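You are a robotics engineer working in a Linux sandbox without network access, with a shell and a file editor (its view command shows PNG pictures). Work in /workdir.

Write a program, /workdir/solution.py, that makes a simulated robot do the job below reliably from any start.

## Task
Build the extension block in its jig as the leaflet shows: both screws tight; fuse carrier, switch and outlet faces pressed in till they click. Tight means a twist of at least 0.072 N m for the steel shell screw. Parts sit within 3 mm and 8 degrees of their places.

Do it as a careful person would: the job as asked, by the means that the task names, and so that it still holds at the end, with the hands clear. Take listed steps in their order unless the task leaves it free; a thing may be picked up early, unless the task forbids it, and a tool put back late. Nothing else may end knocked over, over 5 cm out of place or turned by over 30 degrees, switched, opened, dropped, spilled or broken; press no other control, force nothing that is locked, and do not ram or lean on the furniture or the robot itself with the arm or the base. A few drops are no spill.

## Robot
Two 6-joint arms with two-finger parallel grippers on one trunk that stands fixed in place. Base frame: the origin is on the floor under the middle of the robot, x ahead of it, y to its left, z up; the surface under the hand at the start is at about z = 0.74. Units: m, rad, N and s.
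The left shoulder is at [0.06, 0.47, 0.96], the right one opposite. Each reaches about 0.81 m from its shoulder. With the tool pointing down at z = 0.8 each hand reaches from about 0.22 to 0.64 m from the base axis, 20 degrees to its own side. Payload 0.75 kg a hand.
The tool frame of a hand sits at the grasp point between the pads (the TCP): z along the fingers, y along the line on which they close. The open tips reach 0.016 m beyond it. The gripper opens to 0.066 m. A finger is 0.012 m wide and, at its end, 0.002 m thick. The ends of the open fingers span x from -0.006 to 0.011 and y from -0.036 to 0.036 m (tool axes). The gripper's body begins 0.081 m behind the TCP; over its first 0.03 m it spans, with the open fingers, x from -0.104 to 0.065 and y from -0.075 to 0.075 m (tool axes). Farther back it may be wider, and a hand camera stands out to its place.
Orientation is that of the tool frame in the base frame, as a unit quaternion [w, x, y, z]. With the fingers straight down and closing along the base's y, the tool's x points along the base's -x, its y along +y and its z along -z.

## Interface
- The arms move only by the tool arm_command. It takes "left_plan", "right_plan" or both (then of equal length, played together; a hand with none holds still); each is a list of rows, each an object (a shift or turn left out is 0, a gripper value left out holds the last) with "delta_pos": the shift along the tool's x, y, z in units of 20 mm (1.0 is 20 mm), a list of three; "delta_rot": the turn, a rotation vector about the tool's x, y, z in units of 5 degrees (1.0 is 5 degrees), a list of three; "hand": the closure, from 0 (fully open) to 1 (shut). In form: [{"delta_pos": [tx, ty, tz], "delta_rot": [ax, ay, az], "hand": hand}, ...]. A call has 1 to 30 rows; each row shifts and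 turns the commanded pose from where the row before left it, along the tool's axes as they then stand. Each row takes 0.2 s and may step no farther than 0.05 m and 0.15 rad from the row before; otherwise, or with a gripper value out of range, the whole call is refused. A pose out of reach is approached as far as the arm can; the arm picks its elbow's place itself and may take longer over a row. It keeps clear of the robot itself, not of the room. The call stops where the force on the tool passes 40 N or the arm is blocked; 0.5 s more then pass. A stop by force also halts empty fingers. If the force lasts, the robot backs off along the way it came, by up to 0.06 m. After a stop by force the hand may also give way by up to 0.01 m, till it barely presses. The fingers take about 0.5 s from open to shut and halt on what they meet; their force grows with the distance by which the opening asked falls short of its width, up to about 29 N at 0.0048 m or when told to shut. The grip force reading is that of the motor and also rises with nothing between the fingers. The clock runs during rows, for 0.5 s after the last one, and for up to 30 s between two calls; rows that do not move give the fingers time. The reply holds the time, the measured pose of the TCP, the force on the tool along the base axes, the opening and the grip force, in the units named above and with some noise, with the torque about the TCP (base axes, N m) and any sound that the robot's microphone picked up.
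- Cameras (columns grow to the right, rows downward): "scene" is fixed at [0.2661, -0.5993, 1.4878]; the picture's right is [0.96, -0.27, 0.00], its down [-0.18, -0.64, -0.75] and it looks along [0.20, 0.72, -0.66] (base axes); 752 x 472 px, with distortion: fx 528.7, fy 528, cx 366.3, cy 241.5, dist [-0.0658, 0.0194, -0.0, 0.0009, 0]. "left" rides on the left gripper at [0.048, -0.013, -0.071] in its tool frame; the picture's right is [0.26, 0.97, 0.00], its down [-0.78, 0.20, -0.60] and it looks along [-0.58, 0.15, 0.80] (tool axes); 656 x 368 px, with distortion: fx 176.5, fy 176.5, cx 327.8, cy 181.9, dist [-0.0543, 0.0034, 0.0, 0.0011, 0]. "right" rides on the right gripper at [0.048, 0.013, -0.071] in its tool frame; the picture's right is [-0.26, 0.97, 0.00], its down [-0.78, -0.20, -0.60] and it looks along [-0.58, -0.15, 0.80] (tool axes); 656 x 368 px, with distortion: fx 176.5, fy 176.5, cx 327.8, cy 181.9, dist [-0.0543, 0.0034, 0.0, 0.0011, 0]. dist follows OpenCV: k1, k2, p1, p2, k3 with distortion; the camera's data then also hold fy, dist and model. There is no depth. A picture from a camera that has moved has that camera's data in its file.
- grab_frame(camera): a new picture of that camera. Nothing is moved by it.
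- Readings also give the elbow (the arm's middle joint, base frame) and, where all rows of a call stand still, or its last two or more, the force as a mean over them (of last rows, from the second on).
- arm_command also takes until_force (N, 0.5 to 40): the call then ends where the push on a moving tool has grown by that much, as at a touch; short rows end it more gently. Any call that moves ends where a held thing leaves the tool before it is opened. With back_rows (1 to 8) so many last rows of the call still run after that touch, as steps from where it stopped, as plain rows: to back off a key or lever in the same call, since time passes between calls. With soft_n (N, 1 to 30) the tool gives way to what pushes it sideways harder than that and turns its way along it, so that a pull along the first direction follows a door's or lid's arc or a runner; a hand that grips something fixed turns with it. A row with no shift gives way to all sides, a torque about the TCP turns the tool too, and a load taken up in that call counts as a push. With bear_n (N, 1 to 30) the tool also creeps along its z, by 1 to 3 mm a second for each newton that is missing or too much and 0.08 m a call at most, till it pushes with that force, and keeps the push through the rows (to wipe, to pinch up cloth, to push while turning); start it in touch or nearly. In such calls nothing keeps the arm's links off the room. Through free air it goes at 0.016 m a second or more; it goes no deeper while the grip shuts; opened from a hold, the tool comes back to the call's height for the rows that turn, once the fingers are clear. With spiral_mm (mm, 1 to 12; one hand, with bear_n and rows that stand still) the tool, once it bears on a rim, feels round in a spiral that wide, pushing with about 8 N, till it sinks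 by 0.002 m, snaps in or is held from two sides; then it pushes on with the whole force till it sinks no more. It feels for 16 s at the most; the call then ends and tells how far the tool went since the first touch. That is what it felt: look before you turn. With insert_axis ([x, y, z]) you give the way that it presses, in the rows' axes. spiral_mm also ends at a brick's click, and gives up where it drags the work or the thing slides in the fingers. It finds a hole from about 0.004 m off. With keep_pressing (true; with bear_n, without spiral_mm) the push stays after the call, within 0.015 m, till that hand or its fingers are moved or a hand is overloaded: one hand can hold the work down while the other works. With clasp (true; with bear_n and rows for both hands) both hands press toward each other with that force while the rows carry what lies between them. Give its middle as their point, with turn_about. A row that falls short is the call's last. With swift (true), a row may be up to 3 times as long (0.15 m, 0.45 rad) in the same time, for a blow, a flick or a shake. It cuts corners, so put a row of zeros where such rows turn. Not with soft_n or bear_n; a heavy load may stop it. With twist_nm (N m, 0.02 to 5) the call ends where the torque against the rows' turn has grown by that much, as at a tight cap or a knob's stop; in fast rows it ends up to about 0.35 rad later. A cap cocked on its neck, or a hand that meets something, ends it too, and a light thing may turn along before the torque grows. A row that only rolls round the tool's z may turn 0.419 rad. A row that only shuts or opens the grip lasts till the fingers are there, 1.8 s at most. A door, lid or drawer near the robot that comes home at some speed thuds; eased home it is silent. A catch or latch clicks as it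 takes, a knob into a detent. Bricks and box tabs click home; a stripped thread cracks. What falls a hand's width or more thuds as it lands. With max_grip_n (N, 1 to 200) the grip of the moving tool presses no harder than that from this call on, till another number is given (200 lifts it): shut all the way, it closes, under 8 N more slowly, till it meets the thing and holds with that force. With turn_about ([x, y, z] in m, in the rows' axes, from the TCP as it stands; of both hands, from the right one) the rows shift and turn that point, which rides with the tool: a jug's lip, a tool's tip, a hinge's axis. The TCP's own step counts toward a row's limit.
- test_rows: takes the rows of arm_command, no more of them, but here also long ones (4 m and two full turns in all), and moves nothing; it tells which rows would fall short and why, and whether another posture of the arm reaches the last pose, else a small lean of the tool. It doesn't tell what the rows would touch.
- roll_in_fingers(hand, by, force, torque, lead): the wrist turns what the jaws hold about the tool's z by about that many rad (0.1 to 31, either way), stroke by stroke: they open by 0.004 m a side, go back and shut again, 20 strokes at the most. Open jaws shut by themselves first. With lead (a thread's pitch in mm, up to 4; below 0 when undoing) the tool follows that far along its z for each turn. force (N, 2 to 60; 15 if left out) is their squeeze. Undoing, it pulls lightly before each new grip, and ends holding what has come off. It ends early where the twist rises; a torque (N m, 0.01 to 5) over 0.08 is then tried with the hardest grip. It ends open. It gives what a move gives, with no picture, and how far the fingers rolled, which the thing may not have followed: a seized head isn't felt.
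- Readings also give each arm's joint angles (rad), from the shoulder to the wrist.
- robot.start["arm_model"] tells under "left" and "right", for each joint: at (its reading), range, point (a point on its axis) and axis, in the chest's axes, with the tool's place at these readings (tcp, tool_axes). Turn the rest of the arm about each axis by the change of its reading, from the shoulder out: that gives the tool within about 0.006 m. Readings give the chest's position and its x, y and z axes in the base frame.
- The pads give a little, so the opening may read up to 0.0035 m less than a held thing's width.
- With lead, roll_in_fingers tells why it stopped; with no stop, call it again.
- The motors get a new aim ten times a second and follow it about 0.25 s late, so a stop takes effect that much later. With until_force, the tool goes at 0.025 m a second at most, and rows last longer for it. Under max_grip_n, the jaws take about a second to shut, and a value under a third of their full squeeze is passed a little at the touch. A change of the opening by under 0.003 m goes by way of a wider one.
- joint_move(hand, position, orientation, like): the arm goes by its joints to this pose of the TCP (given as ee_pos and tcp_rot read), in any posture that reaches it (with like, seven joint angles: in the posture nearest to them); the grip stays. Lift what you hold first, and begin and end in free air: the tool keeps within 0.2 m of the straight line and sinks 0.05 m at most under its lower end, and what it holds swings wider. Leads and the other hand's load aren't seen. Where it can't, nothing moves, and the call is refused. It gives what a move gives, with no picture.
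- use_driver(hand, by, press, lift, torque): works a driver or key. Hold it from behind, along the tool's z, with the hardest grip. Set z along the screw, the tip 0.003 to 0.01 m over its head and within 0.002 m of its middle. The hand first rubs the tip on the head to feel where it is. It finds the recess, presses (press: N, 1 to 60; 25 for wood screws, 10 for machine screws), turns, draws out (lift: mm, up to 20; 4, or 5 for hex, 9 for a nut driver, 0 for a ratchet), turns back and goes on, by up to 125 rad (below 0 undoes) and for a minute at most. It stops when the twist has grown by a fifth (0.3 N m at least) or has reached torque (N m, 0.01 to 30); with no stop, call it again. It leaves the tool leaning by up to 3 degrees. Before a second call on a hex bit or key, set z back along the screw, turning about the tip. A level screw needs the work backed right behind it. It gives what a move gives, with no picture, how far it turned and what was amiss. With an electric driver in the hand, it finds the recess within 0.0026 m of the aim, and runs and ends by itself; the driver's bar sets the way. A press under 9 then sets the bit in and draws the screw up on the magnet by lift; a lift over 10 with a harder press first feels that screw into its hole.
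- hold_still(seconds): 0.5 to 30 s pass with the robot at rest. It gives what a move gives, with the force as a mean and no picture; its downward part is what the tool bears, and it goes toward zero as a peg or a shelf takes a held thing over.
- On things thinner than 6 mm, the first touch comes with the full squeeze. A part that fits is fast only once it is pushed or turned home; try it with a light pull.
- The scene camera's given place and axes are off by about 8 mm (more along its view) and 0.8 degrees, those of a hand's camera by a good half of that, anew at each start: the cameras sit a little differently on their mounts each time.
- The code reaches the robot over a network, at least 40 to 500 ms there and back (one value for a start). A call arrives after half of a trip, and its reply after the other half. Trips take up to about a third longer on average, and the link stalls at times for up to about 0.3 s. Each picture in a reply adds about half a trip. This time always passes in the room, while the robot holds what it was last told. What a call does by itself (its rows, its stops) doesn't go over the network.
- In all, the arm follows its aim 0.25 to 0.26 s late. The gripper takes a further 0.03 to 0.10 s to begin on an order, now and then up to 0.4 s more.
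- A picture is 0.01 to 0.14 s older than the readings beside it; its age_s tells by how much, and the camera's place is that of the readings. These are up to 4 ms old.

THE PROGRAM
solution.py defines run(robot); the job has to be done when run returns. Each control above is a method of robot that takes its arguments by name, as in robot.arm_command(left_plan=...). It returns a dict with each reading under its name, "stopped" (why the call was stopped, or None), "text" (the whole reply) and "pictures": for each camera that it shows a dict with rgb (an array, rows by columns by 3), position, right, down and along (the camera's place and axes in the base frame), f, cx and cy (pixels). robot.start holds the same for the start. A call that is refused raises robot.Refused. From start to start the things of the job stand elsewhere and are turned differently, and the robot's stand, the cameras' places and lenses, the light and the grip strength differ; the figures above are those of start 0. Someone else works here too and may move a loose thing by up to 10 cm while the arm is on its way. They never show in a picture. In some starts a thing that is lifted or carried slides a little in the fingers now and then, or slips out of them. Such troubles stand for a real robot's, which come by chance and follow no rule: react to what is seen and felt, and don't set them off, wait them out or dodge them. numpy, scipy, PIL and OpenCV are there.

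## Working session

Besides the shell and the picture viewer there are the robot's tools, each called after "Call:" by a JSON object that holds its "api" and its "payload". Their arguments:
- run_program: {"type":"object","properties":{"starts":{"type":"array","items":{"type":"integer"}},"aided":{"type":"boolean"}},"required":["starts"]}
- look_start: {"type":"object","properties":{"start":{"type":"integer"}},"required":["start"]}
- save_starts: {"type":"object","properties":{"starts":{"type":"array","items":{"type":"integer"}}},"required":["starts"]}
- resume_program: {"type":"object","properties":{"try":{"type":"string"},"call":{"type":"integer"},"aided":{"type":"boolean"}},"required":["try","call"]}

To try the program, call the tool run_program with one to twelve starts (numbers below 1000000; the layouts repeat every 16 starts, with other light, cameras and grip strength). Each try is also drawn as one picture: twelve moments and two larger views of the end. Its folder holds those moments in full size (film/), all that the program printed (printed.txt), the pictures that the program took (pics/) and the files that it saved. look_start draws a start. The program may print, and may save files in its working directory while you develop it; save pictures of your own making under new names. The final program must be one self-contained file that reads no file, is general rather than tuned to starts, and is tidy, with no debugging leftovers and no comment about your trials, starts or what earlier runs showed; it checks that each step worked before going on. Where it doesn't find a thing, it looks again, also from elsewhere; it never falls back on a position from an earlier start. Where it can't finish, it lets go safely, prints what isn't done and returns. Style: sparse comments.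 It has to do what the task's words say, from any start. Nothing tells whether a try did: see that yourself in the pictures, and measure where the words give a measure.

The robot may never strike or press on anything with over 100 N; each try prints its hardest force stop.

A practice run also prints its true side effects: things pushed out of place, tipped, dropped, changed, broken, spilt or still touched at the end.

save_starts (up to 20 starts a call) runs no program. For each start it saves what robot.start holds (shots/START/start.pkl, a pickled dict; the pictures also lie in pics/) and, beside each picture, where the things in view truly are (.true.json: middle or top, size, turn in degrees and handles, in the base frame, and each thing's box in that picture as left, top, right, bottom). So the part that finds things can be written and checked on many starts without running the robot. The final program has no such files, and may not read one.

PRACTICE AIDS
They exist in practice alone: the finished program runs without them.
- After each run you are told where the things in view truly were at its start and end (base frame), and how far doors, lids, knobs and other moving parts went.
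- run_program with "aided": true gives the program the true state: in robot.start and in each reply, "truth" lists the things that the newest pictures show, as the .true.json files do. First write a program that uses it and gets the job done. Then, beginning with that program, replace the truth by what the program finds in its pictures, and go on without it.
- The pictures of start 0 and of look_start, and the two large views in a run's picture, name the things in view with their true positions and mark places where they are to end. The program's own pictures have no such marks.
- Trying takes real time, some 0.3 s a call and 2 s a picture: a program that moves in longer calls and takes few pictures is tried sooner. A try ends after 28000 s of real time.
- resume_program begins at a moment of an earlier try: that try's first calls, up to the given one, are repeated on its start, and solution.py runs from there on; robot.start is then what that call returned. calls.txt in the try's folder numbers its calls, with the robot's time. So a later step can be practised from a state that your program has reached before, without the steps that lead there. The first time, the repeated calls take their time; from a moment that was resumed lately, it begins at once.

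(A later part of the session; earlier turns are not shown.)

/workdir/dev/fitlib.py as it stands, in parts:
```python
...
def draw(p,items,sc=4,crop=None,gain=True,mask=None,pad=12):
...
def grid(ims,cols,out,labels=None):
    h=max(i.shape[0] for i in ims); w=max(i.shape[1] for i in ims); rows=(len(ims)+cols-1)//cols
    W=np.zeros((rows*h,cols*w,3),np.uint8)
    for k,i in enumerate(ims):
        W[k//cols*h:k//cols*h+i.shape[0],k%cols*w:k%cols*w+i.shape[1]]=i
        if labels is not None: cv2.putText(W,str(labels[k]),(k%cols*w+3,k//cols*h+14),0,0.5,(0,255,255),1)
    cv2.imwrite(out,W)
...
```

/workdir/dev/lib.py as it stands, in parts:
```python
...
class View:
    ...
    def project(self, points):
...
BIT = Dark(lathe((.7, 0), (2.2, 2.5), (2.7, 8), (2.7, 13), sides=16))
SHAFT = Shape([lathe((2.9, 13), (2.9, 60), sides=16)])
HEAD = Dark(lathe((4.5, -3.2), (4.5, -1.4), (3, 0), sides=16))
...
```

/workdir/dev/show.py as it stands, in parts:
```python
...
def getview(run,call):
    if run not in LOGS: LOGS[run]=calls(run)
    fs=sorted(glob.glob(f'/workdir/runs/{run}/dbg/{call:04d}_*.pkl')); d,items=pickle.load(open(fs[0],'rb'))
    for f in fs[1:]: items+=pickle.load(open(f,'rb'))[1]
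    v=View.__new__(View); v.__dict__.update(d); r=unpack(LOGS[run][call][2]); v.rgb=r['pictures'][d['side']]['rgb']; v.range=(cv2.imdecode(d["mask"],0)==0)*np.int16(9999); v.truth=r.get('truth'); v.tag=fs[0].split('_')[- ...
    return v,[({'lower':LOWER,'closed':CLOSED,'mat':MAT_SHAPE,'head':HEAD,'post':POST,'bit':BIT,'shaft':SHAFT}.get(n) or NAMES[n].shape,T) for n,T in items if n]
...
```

```bash
cd /workdir; for d in runs/030_* runs/031_*; do echo "== $d"; awk '/pick screw/{p=1} p&&/ width /{print; p=0} /IN screw|DONE screw|straddle/{print}' $d/log.txt | cut -c1-135; done | grep -v "^$" | head -230
```

```text
== runs/030_start16
[183 454s c62]   width 8.1 [ -1.6   1.6  -0.4   7.7  10.1 -11.9]
[687 1378s c82]   width 7.9 [ 1.1 -1.4  4.5 -8.1 -6.9  1.4]
[724 1447s c83] IN screw [-1.2, -4.3, -7.3, -0.3] true z -3 c [2, -1, -2] t 4
[730 1455s c83] DONE screw true [-100.    1.   29.] yaw 121 tilt 0 z [19, 39] 0.63 0.15 0.44 [-0.   0.4  0.2 -0.3  0.2  0. ]
[817 1668s c99]   width 7.8 [ 1.1 -0.5  0.3 -4.3 -5.7 14. ]
[845 1722s c102]   width 8.0 [-2.6  0.3 -0.3  3.  13.   2.5]
[870 1759s c104]   width 8.0 [ 0.6  1.2 -0.   4.8  3.  -4. ]
[977 2005s c126]   width 7.8 [-0.4  0.5 -0.9 -8.5 11.   2.9]
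[995 2044s c127]   width 8.0 [ 0.  -1.1 -0.4 -9.4 -3.9 -7.1]
[1050 2126s c128]   width 0.0 [-0.2 -0.4 -0.8 -6.   8.6  1.2]
[1144 2361s c146]   width 7.7 [  1.9   1.2   3.1   5.8 -15.3  -6.2]
[1278 2660s c162]   width 0.0 [-1.2 -0.   1.1  7.6 14.2 10.6]
== runs/030_start18
[128 291s c36]   width 8.0 [ 1.6  0.3  0.   3.7 -2.9  6.2]
[157 345s c36]   width 7.6 [ 1.8  2.   0.4  9.5 -9.9  2.9]
[513 923s c50]   width 8.1 [-1.4  0.1 -1.5 -4.4  8.  12.5]
[528 945s c50] IN screw [-0.8, -1.2, -11.1, 0.0] true z -11 c [0, 0, -11] t 0
[534 952s c50] DONE screw true [-100.   -0.   29.] yaw -87 tilt 0 z [19, 39] 0.76 0.35 0.33 [ 0.  -1.2 -0.6  1.  -0.4  0.2]
[544 969s c50]   width 7.8 [ 1.   0.1 -0.7  0.9 -9.4 11.6]
[561 1002s c51] IN screw [0.6, 0.6, -11.5, -0.0] true z -11 c [0, 0, -11] t 0
[567 1008s c51] DONE screw true [79. -0. 29.] yaw -58 tilt 0 z [19, 39] 0.83 0.42 0.35 [-0.2 -0.5  0.  -0.  -0.3 -0.2]
[580 1027s c51] straddle [0.5 0.2 0. ]
[731 1353s c55] straddle [ 1.4  0.4 -0.4]
== runs/030_start19
[527 913s c42]   width 8.0 [ 0.6 -0.2  0.8 -6.8 -3.5 -0.4]
[543 942s c42] IN screw [-1.2, -1.0, -9.8, -0.3] true z -10 c [0, -1, -10] t 1
[549 949s c42] DONE screw true [-100.   -0.   29.] yaw 7 tilt 0 z [19, 39] 0.74 0.31 0.37 [ 0.3  0.5  0.  -0.1 -0.   0.1]
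[558 963s c42]   width 7.7 [ 0.8  0.  -0.5 -8.9 -6.5 -1.4]
[575 993s c43] IN screw [-0.0, 0.4, -11.4, -0.3] true z -11 c [0, 0, -11] t 0
[581 1000s c43] DONE screw true [79. -0. 29.] yaw 91 tilt 0 z [19, 39] 0.97 0.51 0.42 [-0.1  0.  -0.   0.  -0.1 -0.1]
[594 1018s c43] straddle [ 0.6  0.6 -0.5]
[754 1348s c48] straddle [ 0.3  1.  -2.3]
== runs/030_start21
[98 206s c26]   width 7.7 [ 0.2 -0.8 -0.7  0.2 -0.4  3.5]
[123 240s c26]   width 7.7 [  1.1  -0.3  -0.5  -1.4 -10.   -9.2]
[523 884s c35]   width 8.0 [-0.6  0.7 -1.1 -0.7 -0.   1.9]
[553 943s c36] IN screw [2.8, -1.3, -11.0, -0.3] true z -11 c [0, 0, -11] t 0
[559 949s c36] DONE screw true [-100.    0.   29.] yaw 176 tilt 0 z [19, 39] 0.99 0.48 0.49 [-0.2 -0.9 -0.4  0.7 -0.4  0.2]
[569 962s c36]   width 7.6 [ 0.1  0.3 -0.1 -4.4 -1.5  2.4]
[619 1042s c37]   width 0.0 [ 0.3 -1.  -0.2 -5.6  2.4 -1.9]
[640 1092s c39]   width 0.0 [  4.8  -1.2   3.2  -9.6 -10.8  12.2]
[665 1133s c40]   width 7.7 [-1.5  0.8 -1.1  5.6 -2.6  2.3]
[691 1182s c41] IN screw [0.8, 1.4, -11.6, -0.1] true z -11 c [0, 0, -11] t 0
[697 1189s c41] DONE screw true [79.  0. 29.] yaw 222 tilt 0 z [19, 39] 0.88 0.42 0.42 [-0.5  0.6 -0.5 -3.1 -2.3 -0.2]
[710 1207s c41] straddle [ 0.2  0.2 -0.9]
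[876 1556s c46] straddle [ 2.   1.  -0.6]
== runs/030_start25
[225 477s c53]   width 18.6 [-0.5  2.1 -5.1 10.5  3.   2.8]
[557 1032s c68]   width 7.9 [ 0.9  0.8  0.3  0.3 -0.3  5.6]
[572 1055s c68] IN screw [-0.7, -0.8, -11.4, -0.3] true z -11 c [0, 0, -11] t 0
[578 1062s c69] DONE screw true [-100.   -0.   29.] yaw -27 tilt 0 z [19, 39] 0.83 0.36 0.43 [ 0.3 -0.7 -0.2  1.4 -0.3 -0. ]
[622 1157s c76]   width 0.1 [-1.7  0.5  0.6 12.4 -3.  -3.9]
[717 1388s c91]   width 0.0 [ -0.5  -2.1   0.9   4.9   2.5 -12.4]
[808 1586s c109]   width 8.0 [ 0.4 -0.5 -0.8  0.9  1.3 -3.7]
[855 1673s c116]   width 8.1 [-1.8  0.8 -0.7  6.8 17.6 15.7]
[879 1717s c116] IN screw [2.3, -1.4, -10.8, -0.1] true z -11 c [-1, -1, -11] t 0
[898 1742s c117] straddle [-0.1 -0.2 -1. ]
[1087 2154s c124] straddle [-0.3 -0.8 -0.4]
== runs/030_start26
[158 366s c48]   width 7.7 [-1.3  0.2 -0.7 -1.6  1.  -3.3]
[589 1202s c61]   width 7.6 [ 0.6  0.3 -0.3  2.4 -1.5 -0.3]
[608 1237s c62] IN screw [0.5, 0.6, -11.1, -0.3] true z -11 c [0, 0, -11] t 1
[614 1245s c62] DONE screw true [-100.    1.   29.] yaw -49 tilt 0 z [19, 39] 0.85 0.33 0.5 [-0.4 -0.4 -0.3 -0.2  0.  -0.2]
[625 1265s c62]   width 7.9 [-1.8 -1.4 -1.1 -5.8  9.2 -8.3]
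[641 1296s c62] IN screw [-1.4, 0.7, -10.8, 0.1] true z -11 c [0, 0, -11] t 1
[647 1304s c63] DONE screw true [79. -0. 29.] yaw 66 tilt 0 z [19, 39] 0.87 0.41 0.42 [ 0.2 -0.9 -0.4  0.   0.1 -0. ]
[661 1327s c63] straddle [-0.   0.6 -1.4]
[867 1818s c70] straddle [ 1.   0.1 -0.2]
== runs/030_start27
[123 278s c41]   width 8.0 [-1.  -0.7  0.2 -4.1  0.8 -9.4]
[734 1309s c63]   width 8.2 [ 0.2 -0.5  0.5  4.1  2.1 -7.4]
[751 1335s c63] IN screw [-0.2, 0.2, -11.6, 0.0] true z -11 c [0, 1, -11] t 0
[757 1342s c63] DONE screw true [-100.    1.   29.] yaw -88 tilt 0 z [19, 39] 0.63 0.14 0.45 [-0.2  0.1  0.  -0.2 -0.2  0.1]
[843 1536s c81]   width 8.1 [-0.3 -0.8 -1.1  5.6  2.6  3.4]
[890 1630s c86]   width 7.9 [ 1.2  4.9  4.1 17.9 -4.9  2.6]
[917 1666s c86]   width 8.1 [-0.7 -0.7  1.   2.9  9.7  3.3]
[935 1698s c86] IN screw [0.3, 2.4, -11.2, -0.1] true z -11 c [0, 0, -11] t 0
[941 1706s c86] DONE screw true [79. -0. 29.] yaw -45 tilt 0 z [19, 39] 0.94 0.4 0.53 [ 0.1  0.2  0.2 -0.4 -0.8 -0.2]
[954 1725s c87] straddle [-0.2  0.8 -0.7]
[1138 2121s c93] straddle [ 0.5 -2.  -0.2]
== runs/030_start30
[445 887s c41]   width 7.7 [-0.1  1.  -2.7  7.3 -0.1  7.4]
[462 918s c42] IN screw [0.5, -0.2, -6.9, 0.1] true z -7 c [0, 0, -7] t 1
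[468 925s c42] DONE screw true [-100.    0.   29.] yaw 184 tilt 0 z [19, 39] 0.95 0.39 0.57 [-0.2  0.7  0.3  0.  -0.1  0. ]
[479 945s c42]   width 7.6 [-1.  -0.2 -1.7  5.1  7.  -4.9]
[495 975s c42] IN screw [0.3, -0.9, -6.8, 0.0] true z -7 c [0, 0, -7] t 2
[501 982s c43] DONE screw true [79.  0. 29.] yaw 131 tilt 0 z [19, 39] 0.62 0.19 0.37 [-0.1 -0.7 -0.3  0.4  0.3 -0. ]
[537 1072s c47]   width 7.6 [ 2.1 -1.8 -3.1 -3.4 -5.2 13.2]
[552 1098s c47] IN screw [1.8, -0.0, -11.3, 0.1] true z -11 c [0, 0, -11] t 0
[558 1105s c47] DONE screw true [79.  1. 29.] yaw 178 tilt 0 z [19, 39] 0.71 0.32 0.32 [-0.1 -0.9 -0.3  1.  -1.4  0.1]
[571 1126s c48] straddle [ 1.  -0.9 -1.2]
[732 1492s c52] straddle [ 0.5 -0.2 -0.4]
== runs/030_start33
[144 319s c27]   width 8.0 [-1.  -0.4 -1.3 -5.8  8.8 -4. ]
[520 974s c38]   width 7.8 [ 1.8  0.7 -1.4 -1.2 -6.6  2.3]
[536 1003s c38] IN screw [-1.2, -0.5, -11.1, 0.2] true z -11 c [0, 0, -11] t 0
[542 1010s c39] DONE screw true [-100.    1.   29.] yaw -53 tilt 0 z [19, 39] 0.84 0.35 0.45 [ 0.4 -0.7  0.   1.3  0.1 -0.2]
[552 1026s c39]   width 7.9 [-1.5  1.9 -0.6  9.3  1.9  3.9]
[566 1049s c39] IN screw [-0.7, -0.9, -11.2, -0.1] true z -11 c [0, 0, -11] t 0
[572 1056s c39] DONE screw true [79. -0. 29.] yaw -76 tilt 0 z [19, 39] 0.92 0.43 0.46 [-0.2 -0.2  0.   0.  -0.4 -0.1]
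[585 1076s c39] straddle [-0.2  1.9 -0.6]
[740 1415s c44] straddle [ 0.3 -0.1 -0.7]
== runs/030_start38
[181 390s c38]   width 8.0 [ 1.8  0.3  0.1 -0.7 -7.8  5.4]
== runs/030_start45
[126 271s c37]   width 7.9 [-1.6  0.5 -0.9 -1.3  3.  -3.8]
== runs/031_start32
[150 307s c43]   width 7.9 [ 0.1  0.1 -0.9  8.7  1.5 -0. ]
[552 953s c59]   width 8.1 [ 0.3 -1.7 -0.8 -6.5  8.2  2.3]
[572 985s c59] IN screw [-3.1, -2.3, -10.8, -0.5] true z -11 c [1, 0, -11] t 1
[578 992s c60] DONE screw true [-100.   -1.   29.] yaw 123 tilt 0 z [19, 39] 0.81 0.29 0.49 [ 0.3 -0.1 -0.   0.1 -0.2  0.4]
[589 1011s c60]   width 7.7 [-0.8 -0.5  0.9 -0.6  9.3 -6.2]
[605 1035s c60] IN screw [-0.1, 0.2, -11.2, 0.3] true z -11 c [-1, -1, -11] t 0
[611 1042s c60] DONE screw true [79. -1. 29.] yaw -18 tilt 0 z [19, 39] 0.89 0.39 0.47 [-0.2 -0.3 -0.3  0.6 -1.2 -0.2]
[625 1060s c61] straddle [ 0.7  1.2 -1.4]
[798 1428s c66] straddle [-0.2  0.   0.2]
== runs/031_start35
[533 935s c45]   width 8.0 [-0.  -0.3 -0.7  2.3 -5.8 10.3]
[569 1006s c46] IN screw [-1.0, -1.1, -11.0, -0.3] true z -11 c [-1, 0, -11] t 0
[575 1013s c46] DONE screw true [-100.    1.   29.] yaw -11 tilt 0 z [19, 39] 0.91 0.42 0.46 [ 0.2 -0.6 -0.1  0.4  0.2  0.2]
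[584 1028s c46]   width 7.3 [ 0.3  0.7 -0.1 -1.  -1.6  9.2]
[617 1079s c47] IN screw [1.4, -1.9, -14.8, -0.7] true z -3 c [-5, 8, -5] t 77
[623 1087s c47] DONE screw true [73. -8. 34.] yaw 115 tilt 84 z [28, 40] 0.81 0.44 0.29 [-1.3  0.3  0.2 -0.2 -0.4 -0.2]
[660 1135s c47] straddle [-0.4 -1.8 -0.2]
[863 1570s c55] DONE screw true [74. -9. 33.] yaw 118 tilt 81 z [26, 40] 0.76 0.31 0.39 [-0.3 -0.2 -0.1  0.  -0.2 -0.2]
[876 1582s c55] DONE screw true [75. -9. 33.] yaw 119 tilt 81 z [26, 40] 0.76 0.31 0.4 [-0.8  0.1 -0.2  0.1  0.3  0. ]
[887 1592s c56] straddle [ 0.9 -0.1  2.4]
[903 1622s c56] DONE screw true [85. -8. 33.] yaw 244 tilt 81 z [26, 41] 0.84 0.3 0.52 [-0.5 -0.5 -0.1  0.6  0.1 -0. ]
[917 1640s c56] straddle [ 0.4  1.6 -2.7]
[940 1679s c56] DONE screw true [85. -4. 33.] yaw 260 tilt 84 z [26, 40] 0.76 0.3 0.41 [ 1.   0.5 -0.1 -0.9  0.8  0.1]
== runs/031_start36
[443 805s c46]   width 7.7 [-1.1  0.2 -0.7 -2.3  0.1  0.8]
[463 837s c46] IN screw [-0.3, 0.8, -11.1, 0.1] true z -11 c [0, 0, -11] t 0
[469 844s c47] DONE screw true [-100.   -0.   29.] yaw 101 tilt 0 z [19, 39] 0.79 0.27 0.51 [-0.1  0.4 -0.3  0.4 -0.1 -0.2]
[480 866s c47]   width 8.0 [-0.7 -0.1 -0.1  0.1  3.7  1.2]
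[495 890s c47] IN screw [-0.2, 1.4, -11.5, -0.0] true z -11 c [0, 0, -11] t 0
[501 898s c48] DONE screw true [79. -0. 29.] yaw -60 tilt 0 z [19, 39] 0.79 0.27 0.5 [0.  0.  0.3 0.4 0.8 0. ]
[513 916s c48] straddle [-0.7  1.3 -0.1]
[711 1328s c54] straddle [ 0.7 -0.4  0.3]
== runs/031_start39
[147 296s c35]   width 7.7 [ 0.5  0.4  0.8 -4.7 -8.2 -1.2]
[484 864s c47]   width 7.6 [1.5 1.  1.1 2.6 0.  0.4]
[501 889s c48] IN screw [1.2, 1.2, -13.5, -1.3] true z -10 c [0, 1, -10] t 3
[507 896s c48] DONE screw true [-100.   -1.   29.] yaw 234 tilt 0 z [19, 39] 0.76 0.25 0.49 [ 0.8 -0.1  0.4 -0.7  0.3 -0.2]
[520 912s c48]   width 7.9 [-1.2 -0.3 -1.6 -2.7 -2.9 -6.9]
[538 942s c49] IN screw [1.2, 1.1, -11.0, 0.0] true z -11 c [0, 0, -11] t 1
[544 949s c49] DONE screw true [79. -0. 29.] yaw 192 tilt 0 z [19, 39] 0.88 0.37 0.49 [0.4 0.2 0.1 0.5 0.7 0.1]
[557 967s c49] straddle [ 0.8 -0.4 -0. ]
[785 1463s c60] DONE screw true [79. -1. 29.] yaw 191 tilt 0 z [19, 39] 0.83 0.31 0.5 [-0.8 -0.1 -0.4  0.1 -0.5 -0.1]
[801 1477s c60] DONE screw true [79. -1. 29.] yaw 191 tilt 0 z [19, 39] 0.84 0.32 0.5 [-0.3 -0.2 -0.1  0.2 -1.   0.2]
[817 1492s c61] DONE screw true [79. -0. 29.] yaw 192 tilt 0 z [19, 39] 0.85 0.3 0.55 [-0.3 -0.1 -0.1 -0.1 -0.7  0. ]
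[830 1503s c61] straddle [-0.5 -0.2 -1.9]
== runs/031_start40
[482 860s c43]   width 8.1 [ 0.4 -0.8  1.1  0.9 -9.1 18.3]
[498 888s c43] IN screw [1.6, -0.2, -10.9, 0.1] true z -11 c [0, 0, -11] t 0
[504 894s c43] DONE screw true [-100.   -1.   29.] yaw 82 tilt 0 z [19, 39] 0.65 0.24 0.35 [ 0.4 -0.6 -0.5  0.7 -0.1  0.2]
[529 947s c47]   width 8.2 [  1.3   0.4   0.4   3.1  -3.2 -11.5]
[545 973s c47] IN screw [0.2, 0.4, -11.6, -0.2] true z -11 c [0, 0, -11] t 0
[551 980s c47] DONE screw true [79. -0. 29.] yaw 151 tilt 0 z [19, 39] 0.88 0.4 0.45 [ 0.2 -1.1 -0.4 -0.   0.4  0.1]
[564 998s c47] straddle [ 1.4 -0.2 -0.4]
[718 1335s c52] straddle [1.1 0.2 1.1]
== runs/031_start41
[531 1079s c70]   width 7.7 [-0.2 -0.7 -1.5 -9.4 -3.1  3.2]
[548 1108s c70] IN screw [-0.9, 1.5, -11.1, 0.1] true z -11 c [0, -1, -11] t 6
[554 1116s c70] DONE screw true [-100.   -0.   29.] yaw 196 tilt 0 z [19, 39] 0.87 0.36 0.48 [ 0.3 -0.8 -0.5  0.4  0.7  0. ]
[564 1133s c72]   width 7.8 [-1.3 -2.  -1.2 -5.   1.4 -4.8]
[596 1189s c74]   width 8.3 [-1.  -0.8 -0.3 -1.2  5.1  3.2]
[615 1220s c74] IN screw [1.2, -0.5, -11.1, -0.3] true z -11 c [-1, -1, -11] t 1
[621 1228s c74] DONE screw true [79.  1. 29.] yaw 16 tilt 0 z [19, 39] 1.01 0.47 0.54 [-0.4 -0.   0.3 -0.   0.9  0.1]
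[634 1247s c75] straddle [-0.3 -0.2 -1. ]
[786 1595s c79] straddle [ 0.7  1.1 -0.2]
== runs/031_start43
[113 244s c30]   width 7.8 [ 0.7 -1.8  3.8 -7.3  3.7 -3.7]
[217 393s c33]   width 7.9 [-0.7  1.2 -0.4 12.5  5.3  6.7]
[617 1117s c47]   width 8.0 [ 1.2  1.4 -0.1  5.  -6.6 -7.4]
[632 1147s c47] IN screw [-2.1, 0.3, -10.0, -0.1] true z -10 c [0, 1, -10] t 1
[638 1154s c47] DONE screw true [-100.    1.   29.] yaw -46 tilt 0 z [19, 39] 0.86 0.36 0.47 [-0.1 -0.7 -0.3  0.6 -0.6  0.1]
[661 1202s c49]   width 8.0 [ 0.4 -1.4 -0.6 -8.1 -2.5 -6.1]
[678 1238s c49] IN screw [-0.9, 0.0, -11.3, 0.2] true z -11 c [0, 0, -11] t 0
[684 1245s c50] DONE screw true [79.  1. 29.] yaw 106 tilt 0 z [19, 39] 0.99 0.54 0.41 [-0.2 -0.8 -0.2 -0.3  1.  -0.1]
[698 1265s c50] straddle [ 0.3 -0.1 -1.5]
[929 1762s c57] straddle [ 0.2 -0.9 -1.9]
== runs/031_start44
[235 499s c72]   width 7.9 [-0.4 -0.8 -1.5 -5.5  3.1  2.4]
[682 1250s c91]   width 8.0 [-0.2  0.3 -0.9 -2.4 -0.4 -3.3]
[698 1276s c91] IN screw [0.1, -0.4, -11.2, -0.5] true z -11 c [1, -1, -11] t 0
[704 1283s c91] DONE screw true [-100.    1.   29.] yaw 134 tilt 0 z [19, 39] 0.85 0.39 0.42 [ 0.3 -0.7 -0.4  1.1  0.1  0.4]
[715 1301s c92]   width 7.6 [-0.1 -0.6 -0.6 -8.2  9.2 -4.4]
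[731 1332s c92] IN screw [-1.1, 1.3, -11.6, 0.2] true z -11 c [0, 0, -11] t 0
[737 1339s c92] DONE screw true [79.  0. 29.] yaw 99 tilt 0 z [19, 39] 0.9 0.47 0.37 [ 0.  -1.  -0.5  0.3  0.7 -0.1]
[750 1358s c92] straddle [-0.3 -0.9 -0.2]
[966 1835s c99] straddle [-0.4  0.8 -0.6]
== runs/031_start47
[195 346s c39]   width 7.7 [-2.1 -0.   2.2  7.1  9.1 -4.2]
[538 881s c50]   width 7.8 [ 0.5  0.2 -0.5 -2.1  1.6  5.7]
[553 902s c50] IN screw [-0.6, 0.9, -11.1, 0.1] true z -11 c [1, 1, -11] t 0
[559 909s c50] DONE screw true [-100.    0.   29.] yaw 164 tilt 0 z [19, 39] 0.81 0.37 0.38 [-0.1  0.1 -0.3 -0.6  0.8 -0.1]
[568 922s c51]   width 7.5 [ 0.8  0.7 -0.3  5.4 -3.3  2.1]
[583 946s c51] IN screw [-0.5, -1.0, -10.3, -0.0] true z -10 c [-1, -1, -10] t 2
[589 953s c51] DONE screw true [79.  0. 29.] yaw 52 tilt 0 z [19, 39] 0.95 0.49 0.41 [-0.1 -0.1  0.2 -0.4  0.9 -0. ]
[603 971s c52] straddle [ 1.5 -0.7 -1.6]
[778 1329s c58] straddle [-0.6  0.7 -1. ]
== runs/031_start54
[232 479s c47]   width 7.8 [ 0.6  1.3 -0.7  5.  -5.8 11.4]
[616 1113s c64]   width 7.6 [-0.2 -0.1 -0.9 -0.5 -0.3  9.8]
[631 1137s c64] IN screw [-0.4, 0.1, -10.4, -0.3] true z -11 c [0, 0, -11] t 1
[637 1144s c65] DONE screw true [-100.   -0.   29.] yaw 1 tilt 0 z [19, 39] 0.95 0.5 0.4 [ 0.1 -1.2 -0.4  0.9  0.1 -0.1]
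[658 1176s c65]   width 8.1 [ 1.  -0.5 -0.3 -4.3 -5.7  0.5]
[676 1205s c65] IN screw [1.3, -0.8, -10.8, -0.0] true z -11 c [0, 0, -11] t 1
[682 1212s c66] DONE screw true [79. -1. 29.] yaw 28 tilt 0 z [19, 39] 0.89 0.49 0.33 [ 0.1 -0.5  0.  -0.4  0.7 -0. ]
[696 1232s c66] straddle [ 0.5  0.2 -0.5]
[853 1570s c69] straddle [-1.  -0.4 -0.4]
== runs/031_start61
[184 459s c47]   width 7.8 [-0.3  2.4 -1.8 13.   0.1  2.1]
[538 1127s c58]   width 7.9 [ 1.2 -0.5  0.2 -2.4  2.9 11.1]
[556 1163s c58] IN screw [-0.8, 1.2, -10.5, -0.3] true z -11 c [0, -2, -11] t 1
[562 1171s c58] DONE screw true [-100.   -1.   29.] yaw 253 tilt 0 z [19, 39] 0.67 0.27 0.33 [-0.6  0.5  0.1 -0.3 -1.1  0.3]
[586 1229s c61]   width 8.0 [-1.2 -0.2 -1.4  7.4  3.3 -2.5]
[602 1265s c62] IN screw [0.7, -1.8, -10.7, -0.1] true z -11 c [0, 0, -11] t 0
[608 1272s c62] DONE screw true [79. -0. 29.] yaw 177 tilt 0 z [19, 39] 0.96 0.43 0.52 [ 0.4  0.5  0.4  0.1 -0.   0.2]
[621 1294s c62] straddle [ 0.1 -0.5 -0.5]
[861 1828s c69] straddle [1.  1.8 0.6]
```

```bash
cd /workdir; ls runs/031_start39; ls runs/031_start39/*/ | grep -E "9(0[0-9]|1[0-9]|7[0-9])" | head -30; sed -n 1,48p dev/aid.py; sed -n 63,140p dev/aid.py; cat dev/show.py | head -40
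```

```text
calls.pkl
calls.txt
dbg
film
film.png
log.txt
pics
printed.txt
solution.py
state
0907_look.pkl
0910_bit.pkl
0910_look.pkl
0913_bit.pkl
0913_look.pkl
0915_bit.pkl
0915_look.pkl
0970_bit.pkl
0970_look.pkl
0972_bit.pkl
0972_look.pkl
0974_bit.pkl
0974_look.pkl
10_1974s.png
973_left.json
973_left.png
975_left.json
975_left.png
import sys,time,pickle,traceback,os; sys.path.insert(0,'/workdir/dev')
from rec import Rec
np.set_printoptions(precision=3,suppress=True,linewidth=250)
NAMES={'grey cord sleeve':SLEEVE,'upper block shell':UPPER,'brass contact strip':STRIP,'blue fuse carrier':FUSE,'black mains switch':SWITCH,'steel shell screw':SCREW,'pink outlet face':FACE}
DEV=Record(f=None,robot=None,n=0,S=None)
def short(x):
    if isinstance(x,(float,np.floating)): return round(float(x),2)
    if isinstance(x,(tuple,list)): return type(x)(short(y) for y in x)
    return x
def note(*a):
    if DEV.f is None: DEV.f=open('log.txt','w')
    print(f'[{getattr(DEV.robot,"n",0)} {getattr(DEV.robot,"now",0):.0f}s c{time.process_time():.0f}]',*[short(x) for x in a],file=DEV.f,flush=True)
def picture(v,items,tag):
    os.makedirs('dbg',exist_ok=True); w=copy.copy(v); w.cache={}; w.arm=None; w.rgb=None; w.range=None; w.mask=cv2.imencode('.png',(v.range==0).astype(np.uint8))[1]; w.side=v.arm.side; w.call=v.call=getattr(v,'call',DEV.robot.last)
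    w.jig=DEV.S.jig; w.held=v.arm.part and (v.arm.part.kind.name,v.arm.part.grip); w.parts=[(p.kind.name,p.T,p.seat is not None) for p in DEV.S.parts]
    names={id(k.shape):n for n,k in NAMES.items()}; names.update({id(LOWER):'lower',id(CLOSED):'closed',id(MAT_SHAPE):'mat',id(HEAD):'head',id(POST):'post',id(BIT):'bit',id(SHAFT):'shaft'})
    pickle.dump((vars(w),[(names.get(id(s)),T) for s,T in items]),open(f'dbg/{w.call:04d}_{tag}.pkl','wb'))
def start_id(robot):
    return min(range(16),key=lambda s:norm(np.array(pickle.load(open(f'/workdir/shots/{s}/start.pkl','rb'))['left_ee_pos'])-robot.start['left_ee_pos']))
NOBODY=dict(centre=[0,0,0],tilt=-1,yaw=0,foot_top_z=[0,0],name='')
class Truth:
    def __init__(s,robot): s.r=robot; s.start=robot.start; s.Refused=robot.Refused; s.things=[]; s.n=0; s.now=0; s.last=0; s.limit=1e9; s.add(robot.start); DEV.robot=s
    def __reduce__(s): return (str,('robot',))
    def add(s,r):
        new=r.get('truth') or []; s.now=r.get('time',s.now); s.new=new
        s.things=[t for t in s.things if not any(n['name']==t['name'] and (norm(np.subtract(n['centre'],t['centre']))<.02 or not any(w in t['name'] for w in('face','screw','strip','eye'))) for n in new)]+list(new)
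    def __getattr__(s,name):
        if name.startswith('__'): raise AttributeError(name)
        def call(**kw):
            if s.n>s.limit and name=='grab_frame': raise Skip()
            r=getattr(s.r,name)(**kw); s.n+=1; s.add(r)
            if name=='grab_frame': s.last=s.n
            tail=r['text'].split('chest axes')[-1].split('\n')[1:] if name!='grab_frame' else []
            tail+=[l[:130] for l in r['text'].split('\n') if 'out of reach' in l]
            if r.get('stopped') or tail: note('   >>',name,r.get('stopped') or '',' '.join(tail)[:400])
            return r
        return call
    def get(s,name): return [t for t in s.things if name in t['name']]
    def jig(s):
        t=s.get('lower block shell')
        return at(t[0]['centre'][0]*1e3,t[0]['centre'][1]*1e3,752,t[0]['yaw']*DEG) if t else DEV.S.jig
    def true(s,kind,T):
        c=apply(s.jig()@inv(DEV.S.jig)@T,kind.middle)
        return min([t for t in s.new if NAMES.get(t['name']) is kind] or [t for t in s.things if NAMES.get(t['name']) is kind] or [NOBODY],key=lambda t:norm(t['centre']-c))
    def err(s,kind,T):
        t=s.true(kind,T); U=s.jig()@inv(DEV.S.jig)@T
        if t is NOBODY: return ''
        return f"err {((apply(U,kind.middle)-t['centre'])*1e3).round(0)} tilt {np.arccos(np.clip(T[2,2],-1,1))/DEG:.0f}/{t['tilt']} yaw {yaw_of(U)/DEG:.0f}/{t['yaw']}"
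    for h,v in d['arms'].items():
        a=S.arms[h]; vars(a).update(v); a.part=None if v['part'] is None else S.parts[v['part']]; a.masks={}; a.view()
def resumed(robot,cls,first,state):
    from rec import Rec
    robot=Truth(Rec(robot)); robot.start=pickle.load(open(f'/workdir/shots/{first}/start.pkl','rb')); S=DEV.S=cls(robot); restore(S,state)
    r=robot.hold_still(seconds=.5)
    for a in S.arms.values(): a.read(r)
    return S
def f4(w): return (w*[1e3,1e3,1e3,1/DEG]).round(1).tolist()
def tz(F):
    "true foot height over the rim, centre height error, tilt, true xy from seat"
    if F.kind is DRIVER: return DEV.robot.drv()
    k=F.kind; T=F.arm.T@inv(F.part.grip); t=DEV.robot.true(k,T); rim=inv(DEV.S.jig)@F.rim
    c=apply(inv(DEV.robot.jig()@rim),t['centre'])-k.middle
    return f"true z {(t['foot_top_z'][0]-.752-rim[2,3])*1e3:.0f} c {(c*1e3).round(0).astype(int).tolist()} t {t['tilt']}"
class Skip(BaseException): pass
_work=Job.work
def dev_work(self,steps):
    for step in list(steps):
        DEV.robot.limit=DEV.robot.n+(520 if step.action=='tighten' else 300)
        try:
            _work(self,[step]); steps[:]=[s for s in steps if s is not step]
        except (Skip,Exception) as e:
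            DEV.robot.limit=1e9
            note('SKIPPED',step.action,step.kind.name,repr(e),'' if isinstance(e,(Skip,Trouble)) else traceback.format_exc())
            self.free_hands()
            if step.kind is UPPER: break
    DEV.robot.limit=1e9
Job.work=dev_work
from dbg import *
from rec import *
NAMES={'grey cord sleeve':SLEEVE,'upper block shell':UPPER,'brass contact strip':STRIP,'blue fuse carrier':FUSE,'black mains switch':SWITCH,'steel shell screw':SCREW,'pink outlet face':FACE}
LOGS={}
def getview(run,call):
    if run not in LOGS: LOGS[run]=calls(run)
    fs=sorted(glob.glob(f'/workdir/runs/{run}/dbg/{call:04d}_*.pkl')); d,items=pickle.load(open(fs[0],'rb'))
    for f in fs[1:]: items+=pickle.load(open(f,'rb'))[1]
    v=View.__new__(View); v.__dict__.update(d); r=unpack(LOGS[run][call][2]); v.rgb=r['pictures'][d['side']]['rgb']; v.range=(cv2.imdecode(d["mask"],0)==0)*np.int16(9999); v.truth=r.get('truth'); v.tag=fs[0].split('_')[-1][:-4]
    return v,[({'lower':LOWER,'closed':CLOSED,'mat':MAT_SHAPE,'head':HEAD,'post':POST,'bit':BIT,'shaft':SHAFT}.get(n) or NAMES[n].shape,T) for n,T in items if n]
if __name__=='__main__':
    ims=[];lab=[]; plain='-p' in sys.argv; full='-f' in sys.argv; args=[a for a in sys.argv[1:] if a[0]!='-']
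    for a in args:
        if '_' in a: run=a; continue
        v,items=getview(run,int(a)); ims.append(draw(v,[] if plain else items,size=740 if full else 490,crop=[0,0,656,368] if full else [230,20,430,230] if v.side=='left' else [226,20,426,230],flip=False)); lab.append(f'{a} {v.tag}')
    grid(ims,2 if full else 3,labels=lab)
```

```bash
cd /workdir; cat src/40_arm.py; cat src/15_parts.py
```

```text
# ---------------------------------------------------------------- one arm

class Trouble(Exception):
    """A step did not work out; the caller retries."""


class Lost(Trouble):
    """The part is not where it was thought to be."""


OPEN, PAD_GIVE = .066, .0012
STIFFNESS = np.array([65, 200, 200, 40, 200, 13])
PARKED = {side: pose(downward(np.pi), [.27, sign * .47, 1.09]) for side, sign in (('left', 1), ('right', -1))}


def quaternion_pose(position, q):
    w, v = q[0], np.array(q[1:], float)
    return pose(rot(unit(v) * 2 * np.arctan2(norm(v), w)), position)


def camera_pose(picture):
    u, _, vt = np.linalg.svd(np.array([picture['right'], picture['down'], picture['along']]).T)
    return pose(u @ vt, picture['position'])


def between(A, B, step, turn=.08):
    """Poses on the straight way from A to B, without A."""
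    way = gap(A, B)
    n = int(max(1, np.ceil(norm(way[:3]) / step), np.ceil(norm(way[3:]) / turn)))
    return [nudged(A, way * k / n) for k in range(1, n + 1)]


class Arm:
    """Poses are true ones: the readings plus the joint offsets that the calibration finds."""

    def __init__(self, robot, side):
        self.robot, self.side, self.clicked, self.clicks = robot, side, False, 0
        self.offset = self.usual_offset = np.zeros(6)
        self.read(robot.start)
        self.aim, self.goal = self.read_pose, self.q
        self.heading = self.slack = self.lag = np.zeros(6)
        self.opening, self.part, self.widths = OPEN, None, (0, 0)
        self.picture = robot.start['pictures'][side]
        self.given_mount = inv(self.read_pose) @ camera_pose(self.picture)
        self.mount = self.seen_mount = self.given_mount
        self.masks, self.mat_colour = {}, None

    def read(self, reply):
        self.reply = reply
        self.read_pose = quaternion_pose(reply[self.side + '_ee_pos'], reply[self.side + '_tcp_rot'])
        self.width = reply[self.side + '_gripper_width']
        self.listen(reply)

    def listen(self, reply):
        for sound in re.findall(r'snap|pop', ' '.join(re.findall(r'heard: .*', reply.get('text', '')))):
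            self.clicked = sound == 'snap'
            self.clicks += 1 if self.clicked else -1

    @property
    def q(self):
        return inverse(self.side, self.read_pose) + self.offset

    @property
    def T(self):
        return forward(self.side, self.q)

    def correct(self, offset):
        self.goal, self.offset = self.goal - self.offset + offset, offset

    def has(self, kind):
        return self.part is not None and self.part.kind is kind

    def holds(self, tolerance=.0025):
        return self.widths[0] - tolerance < self.width + PAD_GIVE < self.widths[1] + tolerance

    def shut(self, least, most=0, rows=5):
        """Shuts the fingers on something that should be of this width, or of a width in this range."""
        self.stay(rows, opening=0)
        self.widths = least, max(least, most)
        self.opening = self.widths[1]

    def holds_at(self, T):
        """Takes note of where the newest picture shows the held part."""
        self.part.T, self.part.grip = T, inv(T) @ self.view().tool

    def points(self):
        load = [apply(inv(self.part.grip), self.part.kind.skin)] if self.part else []
        return np.vstack([hand_points(self.opening), *load])

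    def friction(self, q):
        """How far each joint's command has to lead it."""
        reach = np.hypot(*(chain(self.side, q)[2] - SHOULDER[self.side])[:2])
        band = .003 + .02 * reach
        return np.array([0, .005 - band, -.0065, 0, 0, 0]) + self.heading * [.0046, band, .0065, .0035, .003, .006]

    def send(self, aims, hand=None, **options):
        """Plays commanded poses; returns why the arm stopped early, if it did."""
        steps = []
        for T in aims:
            steps += between(steps[-1] if steps else self.aim, T, .047, .43 if options.get('swift') else .145)
        for first in range(0, len(steps), 30):
            rows = []
            for T in steps[first:first + 30]:
                move, self.aim = inv(self.aim) @ T, T
                rows.append({'delta_pos': (move[:3, 3] / .02).tolist(), 'delta_rot': (rotvec(move) / (5 * DEG)).tolist()})
                if hand is not None:
                    rows[-1]['hand'] = float(hand)
            self.read(self.robot.arm_command(**{self.side + '_plan': rows}, **options))
            if self.reply['stopped']:
                self.aim, self.goal = self.read_pose, self.q
                return self.reply['stopped']
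            if 'out of reach' in self.reply['text']:
                self.aim, self.goal = self.command(self.q), self.q
                return 'out of reach'

    def command(self, q, push=(0, 0, 0)):
        """The pose to ask for: each joint is led by its friction and by the force to be exerted."""
        lead = jacobian(self.side, q, forward(self.side, q)[:3, 3])[:3].T @ push / STIFFNESS
        return forward(self.side, q - self.offset + self.friction(q) + self.lag + lead)

    def play(self, path, opening=None, force=(0, 0, 0), **options):
        aims = []
        for q in path:
            self.slack = np.clip(self.slack + (q - self.goal) / 5e-4, -1, 1)
            self.heading, self.goal = np.where(np.abs(self.slack) == 1, self.slack, self.heading), q
            aims.append(self.command(q, force))
        if opening is not None:
            self.opening = opening
        return self.send(aims, None if opening is None else 1 - opening / OPEN, **options)

    def move(self, *poses, step=.012, fine=False, **options):
        return self.play(self.line(*poses, step=step, fine=fine), **options)

    def stay(self, rows, **options):
        return self.play([self.goal] * rows, **options)

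    def settle(self):
        """Goes on from where the arm is; the waist rests in the middle of its friction."""
        self.goal = self.q
        self.heading, self.slack = self.heading * [0, 1, 1, 1, 1, 1], self.slack * [0, 1, 1, 1, 1, 1]

    def relax(self):
        """Goes on from where the arm is, with all joints in the middle of their friction, where none creeps."""
        self.goal = self.q
        self.heading = self.slack = np.zeros(6)

    def reset(self):
        """The commanded pose drifts and cannot be read; after a move by the joints it is the measured one."""
        self.relax()
        self.lag = np.zeros(6)
        T = self.read_pose
        with contextlib.suppress(self.robot.Refused):
            self.read(self.robot.joint_move(hand=self.side, position=T[:3, 3].tolist(),
                                            orientation=np.roll(Rotation.from_matrix(T[:3, :3]).as_quat(), 1).tolist(),
                                            like=list(self.reply[self.side + '_joint angles'])))
            self.aim, self.goal = self.read_pose, self.q

    def trim(self):
        """Learns from how far the free arm has missed its goal."""
        self.lag = np.clip(self.lag + (self.goal - self.q) * [0, .8, .6, .6, .6, .6], -.02, .02)
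        self.settle()

    def feel_down(self, most):
        """Sinks in small steps until the hand no longer follows; tells whether it met something."""
        heights = [self.T[2, 3]]
        for _ in range(round(most / .002) + 3):
            self.move(shifted(forward(self.side, self.goal), -.002 * Z), fine=True)
            heights.append(self.T[2, 3])
            if len(heights) > 3 and heights[-3] - heights[-1] < .0011:
                note('   felt', (np.diff(heights) * 1e3).round(1))  #D
                return True

    def without_waist(self, T):
        """T swung about the fingertips into the arm's present plane, since the waist only moves in jerks."""
        pivot = apply(T, inv(self.part.grip)[:3, 3] if self.has(DRIVER) else .022 * Z)
        axis, across = Z if T[2, 2] > -.3 else level(self.goal[0]), level(self.goal[0] + np.pi / 2)
        for _ in range(2):
            wrist = apply(T, -HAND * Z)
            swing = across @ (SHOULDER[self.side] - wrist) / (across @ np.cross(axis, wrist - pivot))
            T = nudged(T, np.r_[0, 0, 0, axis * swing], pivot)
        return T

    def line(self, *poses, step=.012, fine=False, start=None):
        ends = [forward(self.side, self.goal) if start is None else start]
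        ends += [self.without_waist(T) if fine else T for T in poses]
        return [inverse(self.side, T) for a, b in zip(ends, ends[1:]) for T in between(a, b, step)]

    def sweep(self, q0, q1, step=.012):
        """The straight way in joint space, without its start."""
        probes = [forward(self.side, q) for q in np.linspace(q0, q1, 5)]
        steps = np.array([gap(a, b) for a, b in zip(probes, probes[1:])])
        n = int(np.ceil(4 * max(norm(steps[:, :3]).max(), norm(steps[:, 3:]).max() * .15, 1e-6) / step))
        return np.linspace(q0, q1, n + 1)[1:]

    def raised(self, q, height):
        T = forward(self.side, q)
        T[2, 3] = max(T[2, 3], height)
        inward = unit((SHOULDER[self.side] - T[:3, 3]) * [1, 1, 0])
        for pull in np.arange(0, .2, .01):
            if inverse(self.side, shifted(T, inward * pull))[2] > .6:
                break
        return np.clip(inverse(self.side, shifted(T, inward * pull)), LOWEST, HIGHEST)

    def route(self, goal, obstacles, margin):
        """Joint positions between which the straight ways to the goal are free, or None."""
        points, start = self.points(), self.goal
        ends = [(obstacles.arm_clearance(self.side, q, points), forward(self.side, q)[:3, 3]) for q in (start, goal)]

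        def free(q):
            tip = forward(self.side, q)[:3, 3]
            need = min(margin, *(clearance - .002 + .1 * norm(tip - end) for clearance, end in ends))
            return obstacles.arm_clearance(self.side, q, points) > need

        def clear(*way):
            return all(free(q) for a, b in zip(way, way[1:]) for path in [self.sweep(a, b)]
                       for k in (2, 0, 1, 3) for q in path[k::4])

        low = max(end[2] for _, end in ends)
        for via in [[]] + [[self.raised(start, z), self.raised(goal, z)] for z in (low + .025, .88, .94, 1.02) if z > low]:
            if clear(start, *via, goal):
                return [start, *via, goal]
        trees = [[start]], [[goal]]
        for k in range(500):
            own, other = trees[k % 2], trees[1 - k % 2]
            way = own[RANDOM.integers(len(own))]
            step = (RANDOM.normal(size=6) + [0, 0, 1, 0, 0, 0]) * [.04, .04, .04, .2, .2, .4] * RANDOM.uniform(.2, 1.3)
            q = inverse(self.side, nudged(forward(self.side, way[-1]), step))
            if allowed(q) and norm(q - way[-1]) < 1.5 and clear(way[-1], q):
                own.append(way + [q])
                rest = min(other, key=lambda end: norm(end[-1] - q) - 5 * forward(self.side, end[-1])[2, 3])
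                if clear(q, rest[-1]):
                    way = (own[-1] + rest[::-1])[::1 - 2 * (k % 2)]
                    for i in range(len(way) - 2, 0, -1):
                        if clear(way[i - 1], way[i + 1]):
                            del way[i]
                    return way

    def paced(self, way, obstacles):
        """One joint position for each row; slow where there is little room."""
        points, rows = self.points(), []
        for a, b in zip(way, way[1:]):
            path = np.vstack([a, self.sweep(a, b)])
            poses = [forward(self.side, q) for q in path]
            steps = np.array([gap(P, Q) for P, Q in zip(poses, poses[1:])])
            speed = np.clip([.7 * obstacles.arm_clearance(self.side, q, points) for q in path[1:]], .012, .036)
            time = np.r_[0, np.cumsum(np.maximum(norm(steps[:, :3]), norm(steps[:, 3:]) * .27) / speed + 1e-6)]
            ticks = np.linspace(0, time[-1], int(time[-1]) + 2)[1:]
            rows += [a + (b - a) * share for share in np.interp(ticks, time, np.linspace(0, 1, len(time)))] + [b]
        return rows

    def look(self):
        reply = self.robot.grab_frame(camera=self.side)
        self.picture = reply['pictures'][self.side]
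        self.listen(reply)
        return self.view()

    def view(self):
        view = View(self.picture, np.eye(4))
        view.arm, view.width = self, self.width
        view.read_q = inverse(self.side, camera_pose(self.picture) @ inv(self.given_mount))
        self.locate(view)
        key = round(self.width / MM)
        if key not in self.masks:
            self.masks[key] = hand_mask(view, self.seen_mount, key * MM)
        view.range = self.masks[key]
        return view

    def locate(self, view):
        view.tool = forward(self.side, view.read_q + self.offset)
        view.T = view.tool @ self.mount

    def find_camera(self, pictures):
        self.seen_mount, score = find_mount([View(p, self.given_mount) for p in pictures], self.width)
        self.mount, self.masks = self.seen_mount, {}
        return score


def along_x(points, z):
    return points[:, [2, 1, 0]] + [0, 0, z]


def ring(y, radius, z):
    points = lathe((radius, z), sides=10) + [0, y, 0]
    return list(zip(points, np.roll(points, 1, 0)))


class Kind:
    """A sort of part. Its frame has the origin under its middle and the jig's axes when it is in place.

    holds: (point, closing axis, width); the first is the one to assemble with.
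    bites: how far the fingertips may reach past that point.
    depth: how far the part sinks into its seat; catch: how much of that is left when it meets its snap or thread.
    aside: a place next to its seat where it stands on the rim.
    sure: the worth of a fit to the pictures that leaves no doubt.
    patches: boxes on the part that are redder than the rest by contrast; they tell its top from its bottom.
    """

    def __init__(self, name, colours, shape, seats, holds, bites, depth, sure, aside, catch=0, twins=2, holes=(),
                 patches=(), contrast=1):
        self.name, self.colours, self.shape, self.seats = name, colours, shape, seats
        self.sure, self.patches, self.contrast = sure, patches, contrast
        self.depth, self.catch, self.aside = depth * MM, catch * MM, np.r_[aside, 0, 0] * MM
        self.low, self.high = shape.corners.min(0), shape.corners.max(0)
        self.middle, self.size = (self.low + self.high) / 2, norm(self.high - self.low)
        self.long = self.size > .09
        self.skin = fill(*zip(self.low, self.high), .012)
        inner = RANDOM.uniform(self.low, self.high, (600, 3))
        self.inner = inner[shape.holds(inner)][:70] - self.middle
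        margin = .003 + .02 * self.size
        self.outer = fill(*zip(self.low - margin, self.high + margin), margin + .1 * self.size) - self.middle
        self.outer = np.vstack([self.outer] + [np.array(hole) * MM - self.middle for hole in holes])
        self.twins = [at(yaw=2 * np.pi * k / twins) for k in range(twins)]
        self.grips = []
        for (point, axis, width), angle, flip, bite, twin in itertools.product(
                holds, np.arange(-180, 180, 7.5) * DEG, (0, np.pi), bites, self.twins[:max(1, twins // 2)]):
            R = rot(axis * angle) @ rot(np.cross(Y, axis) * np.pi / 2) @ downward(flip)
            self.grips.append(Record(T=twin @ pose(R, (point + R @ [-PAD_X, 0, bite - 16]) * MM),
                                     width=width * MM, span=width * MM, cost=.12 * (bites[0] - bite),
                                     seating=axis is holds[0][1] and R[2, 2] < -.6))


STRIP = Kind('contact strip', ['brass'],
             Shape([box(0, 0, 96, 2.1, 0, 12.6)] + [box(x, 0, 8, 4, 11.6, 18.6) for x in (-34, 0, 34)]),
             [at(STRIP_X, y, FLOOR) for y in (STRIP_Y, -STRIP_Y)], [((0, 0, 14), Y, 4)], (6, 3, 0),
             depth=6.6, sure=1, aside=(2.5, 0))
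SWITCH = Kind('switch', ['black', 'slate', 'red'],
              Shape([box(0, 0, 19.6, 25.6, .2, 27.6), box(0, 0, 14.8, 20.3, 27.6, 31.5)]),
              [at(SWITCH_X, 0, FLOOR)], [((0, 0, 19), Y, 26), ((0, 0, 19), X, 20), ((0, 0, 16), Z, 31)], (8, 5, 2, -1),
              depth=7, sure=1.18, aside=(2.6, 3), catch=4.4, patches=[box(0, 0, 16, 22, 28, 33)], contrast=.35)
FUSE = Kind('fuse carrier', ['blue'], Shape([box(0, 0, 11.7, 27.6, .2, 29.8)], marks=outline(0, 0, 2.4, 16.5, 29.8)),
            [at(FUSE_X, 0, FLOOR)], [((0, 0, 20), Y, 28), ((0, 0, 20), X, 12), ((0, 0, 15), Z, 30)], (9, 5, 2, -1),
            depth=7, sure=1.15, aside=(2.6, 3), catch=4.4,
            patches=[box(0, 0, 14, 19, 12, 14.4), box(0, 0, 3, 17, 29, 31)], contrast=.25)
SLEEVE = Kind('cord sleeve', ['grey', 'slate'],
              Shape([box(0, 0, 13.8, 17.5, .2, 19.6), along_x(lathe((6.7, 7), (4.1, 24.1)), 11.7)]),
              [at(SLEEVE_X, 0, FLOOR)], [((0, 0, 13), Y, 17), ((8.5, 0, 11.7), X, 31)], (6, 3, 0, -2),
              depth=4.4, sure=.97, aside=(-3, 0), twins=1)
UPPER = Kind('upper shell', ['white'], Shape([slab(220, 56, 6, 0, 13.8)], UPPER_CUTS, step=2),
             [at(0, 0, RIM)], [((x, 0, 8), Y, 56) for x in (3, -22, 28)], (5, 2, 0),
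             depth=5, sure=1.02, aside=(2.2, 2.4), twins=1,
             holes=[(x + a, b, 12) for x in FACE_X + (SWITCH_X,) for a in (-5, 0, 5) for b in (-8, -3, 3, 8)])
SCREW = Kind('screw', ['steel'], Shape([lathe((4.5, 16.2), (4.5, 19.4)), lathe((2.1, 0), (2.1, 16.2))], step=1),
             [at(x, 0, LID - 16) for x in SCREW_X], [((0, 0, 18), Y, 9)], (4, 2),
             depth=16, sure=.9, aside=(5, 0), catch=5, twins=12)
FACE = Kind('outlet face', ['pink'], Shape([slab(31, 38.8, 3, 6.8, 11.8), box(0, 0, 25, 33, 0, 6.8)],
                                           marks=ring(9.5, 2.4, 11.8) + ring(-9.5, 2.4, 11.8)),
            [at(x, 0, LID - 7) for x in FACE_X], [((0, 0, 9.5), Y, 39), ((0, 0, 9.5), X, 31)], (3, 1),
            depth=7, sure=1.1, aside=(2, 3), catch=4)
DRIVER = Kind('screwdriver', ['black', 'red'],
              Shape([lathe((10, 119), (14, 134), (15.7, 152), (16.2, 180), (15, 196), (10, 203), sides=16),
                     lathe((7, 99), (10.3, 104), (10, 119)), lathe((.8, 0), (2.4, 2.5), (3, 8), (3, 99), sides=8)], step=3),
              [at(237, -107, 4)], [], [], depth=0, sure=1, aside=(0, 0))
KINDS = STRIP, SWITCH, FUSE, SLEEVE, UPPER, SCREW, FACE


class Part:
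    """T is its pose; grip is the pose of the tool that holds it, in the part's frame.

    misses: where it was thought to be when a grip failed; shunned: the tool poses that were tried on it.
    """

    def __init__(self, kind, T):
        self.kind, self.seat, self.grip, self.misses, self.shunned = kind, None, None, [], []
        self.detours = self.replans = 0
        self.place(T)

    def place(self, T):
        self.T, self.missing = T, False
        if self.kind is SCREW and abs(T[2, 2]) < .9:
            self.T = T @ at(yaw=np.arctan2(T[2, 1], T[2, 0]))

    @property
    def centre(self):
        return apply(self.T, self.kind.middle)

    def block(self):
        return around(self.T, self.kind.shape.corners / MM, 'part')

    def solids(self):
        return [apply(self.T, solid * MM) for solid in self.kind.shape.solids]
```

```bash
cd /workdir/dev; cat > z5.py <<'E'
from show import *
ims=[];lab=[]
for run,cs in (('031_start39',(910,913,915,970,972,974)),):
  for c in cs:
    v,items=getview(run,c); T=items[1][1] if len(items)>1 else items[0][1]
    its=[i for i in items if i[0] in (HEAD,BIT,SHAFT)]
    p=v.project(its[0][1][:3,3][None])[0].astype(int)
    x0=int(np.clip(p[0]-90,0,476)); y0=int(np.clip(p[1]-90,0,188))
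    ims.append(draw(v,its if c<950 else [],size=490,crop=[x0,y0,x0+180,y0+180],flip=False)); lab.append(str(c))
for c in (590,598,623):
    v,items=getview('031_start35',c); ims.append(draw(v,[],size=490,crop=[270,70,390,190],flip=False)); lab.append(str(c))
grid(ims,3,labels=lab)
E
python3 z5.py
```

```text
(no output)
```

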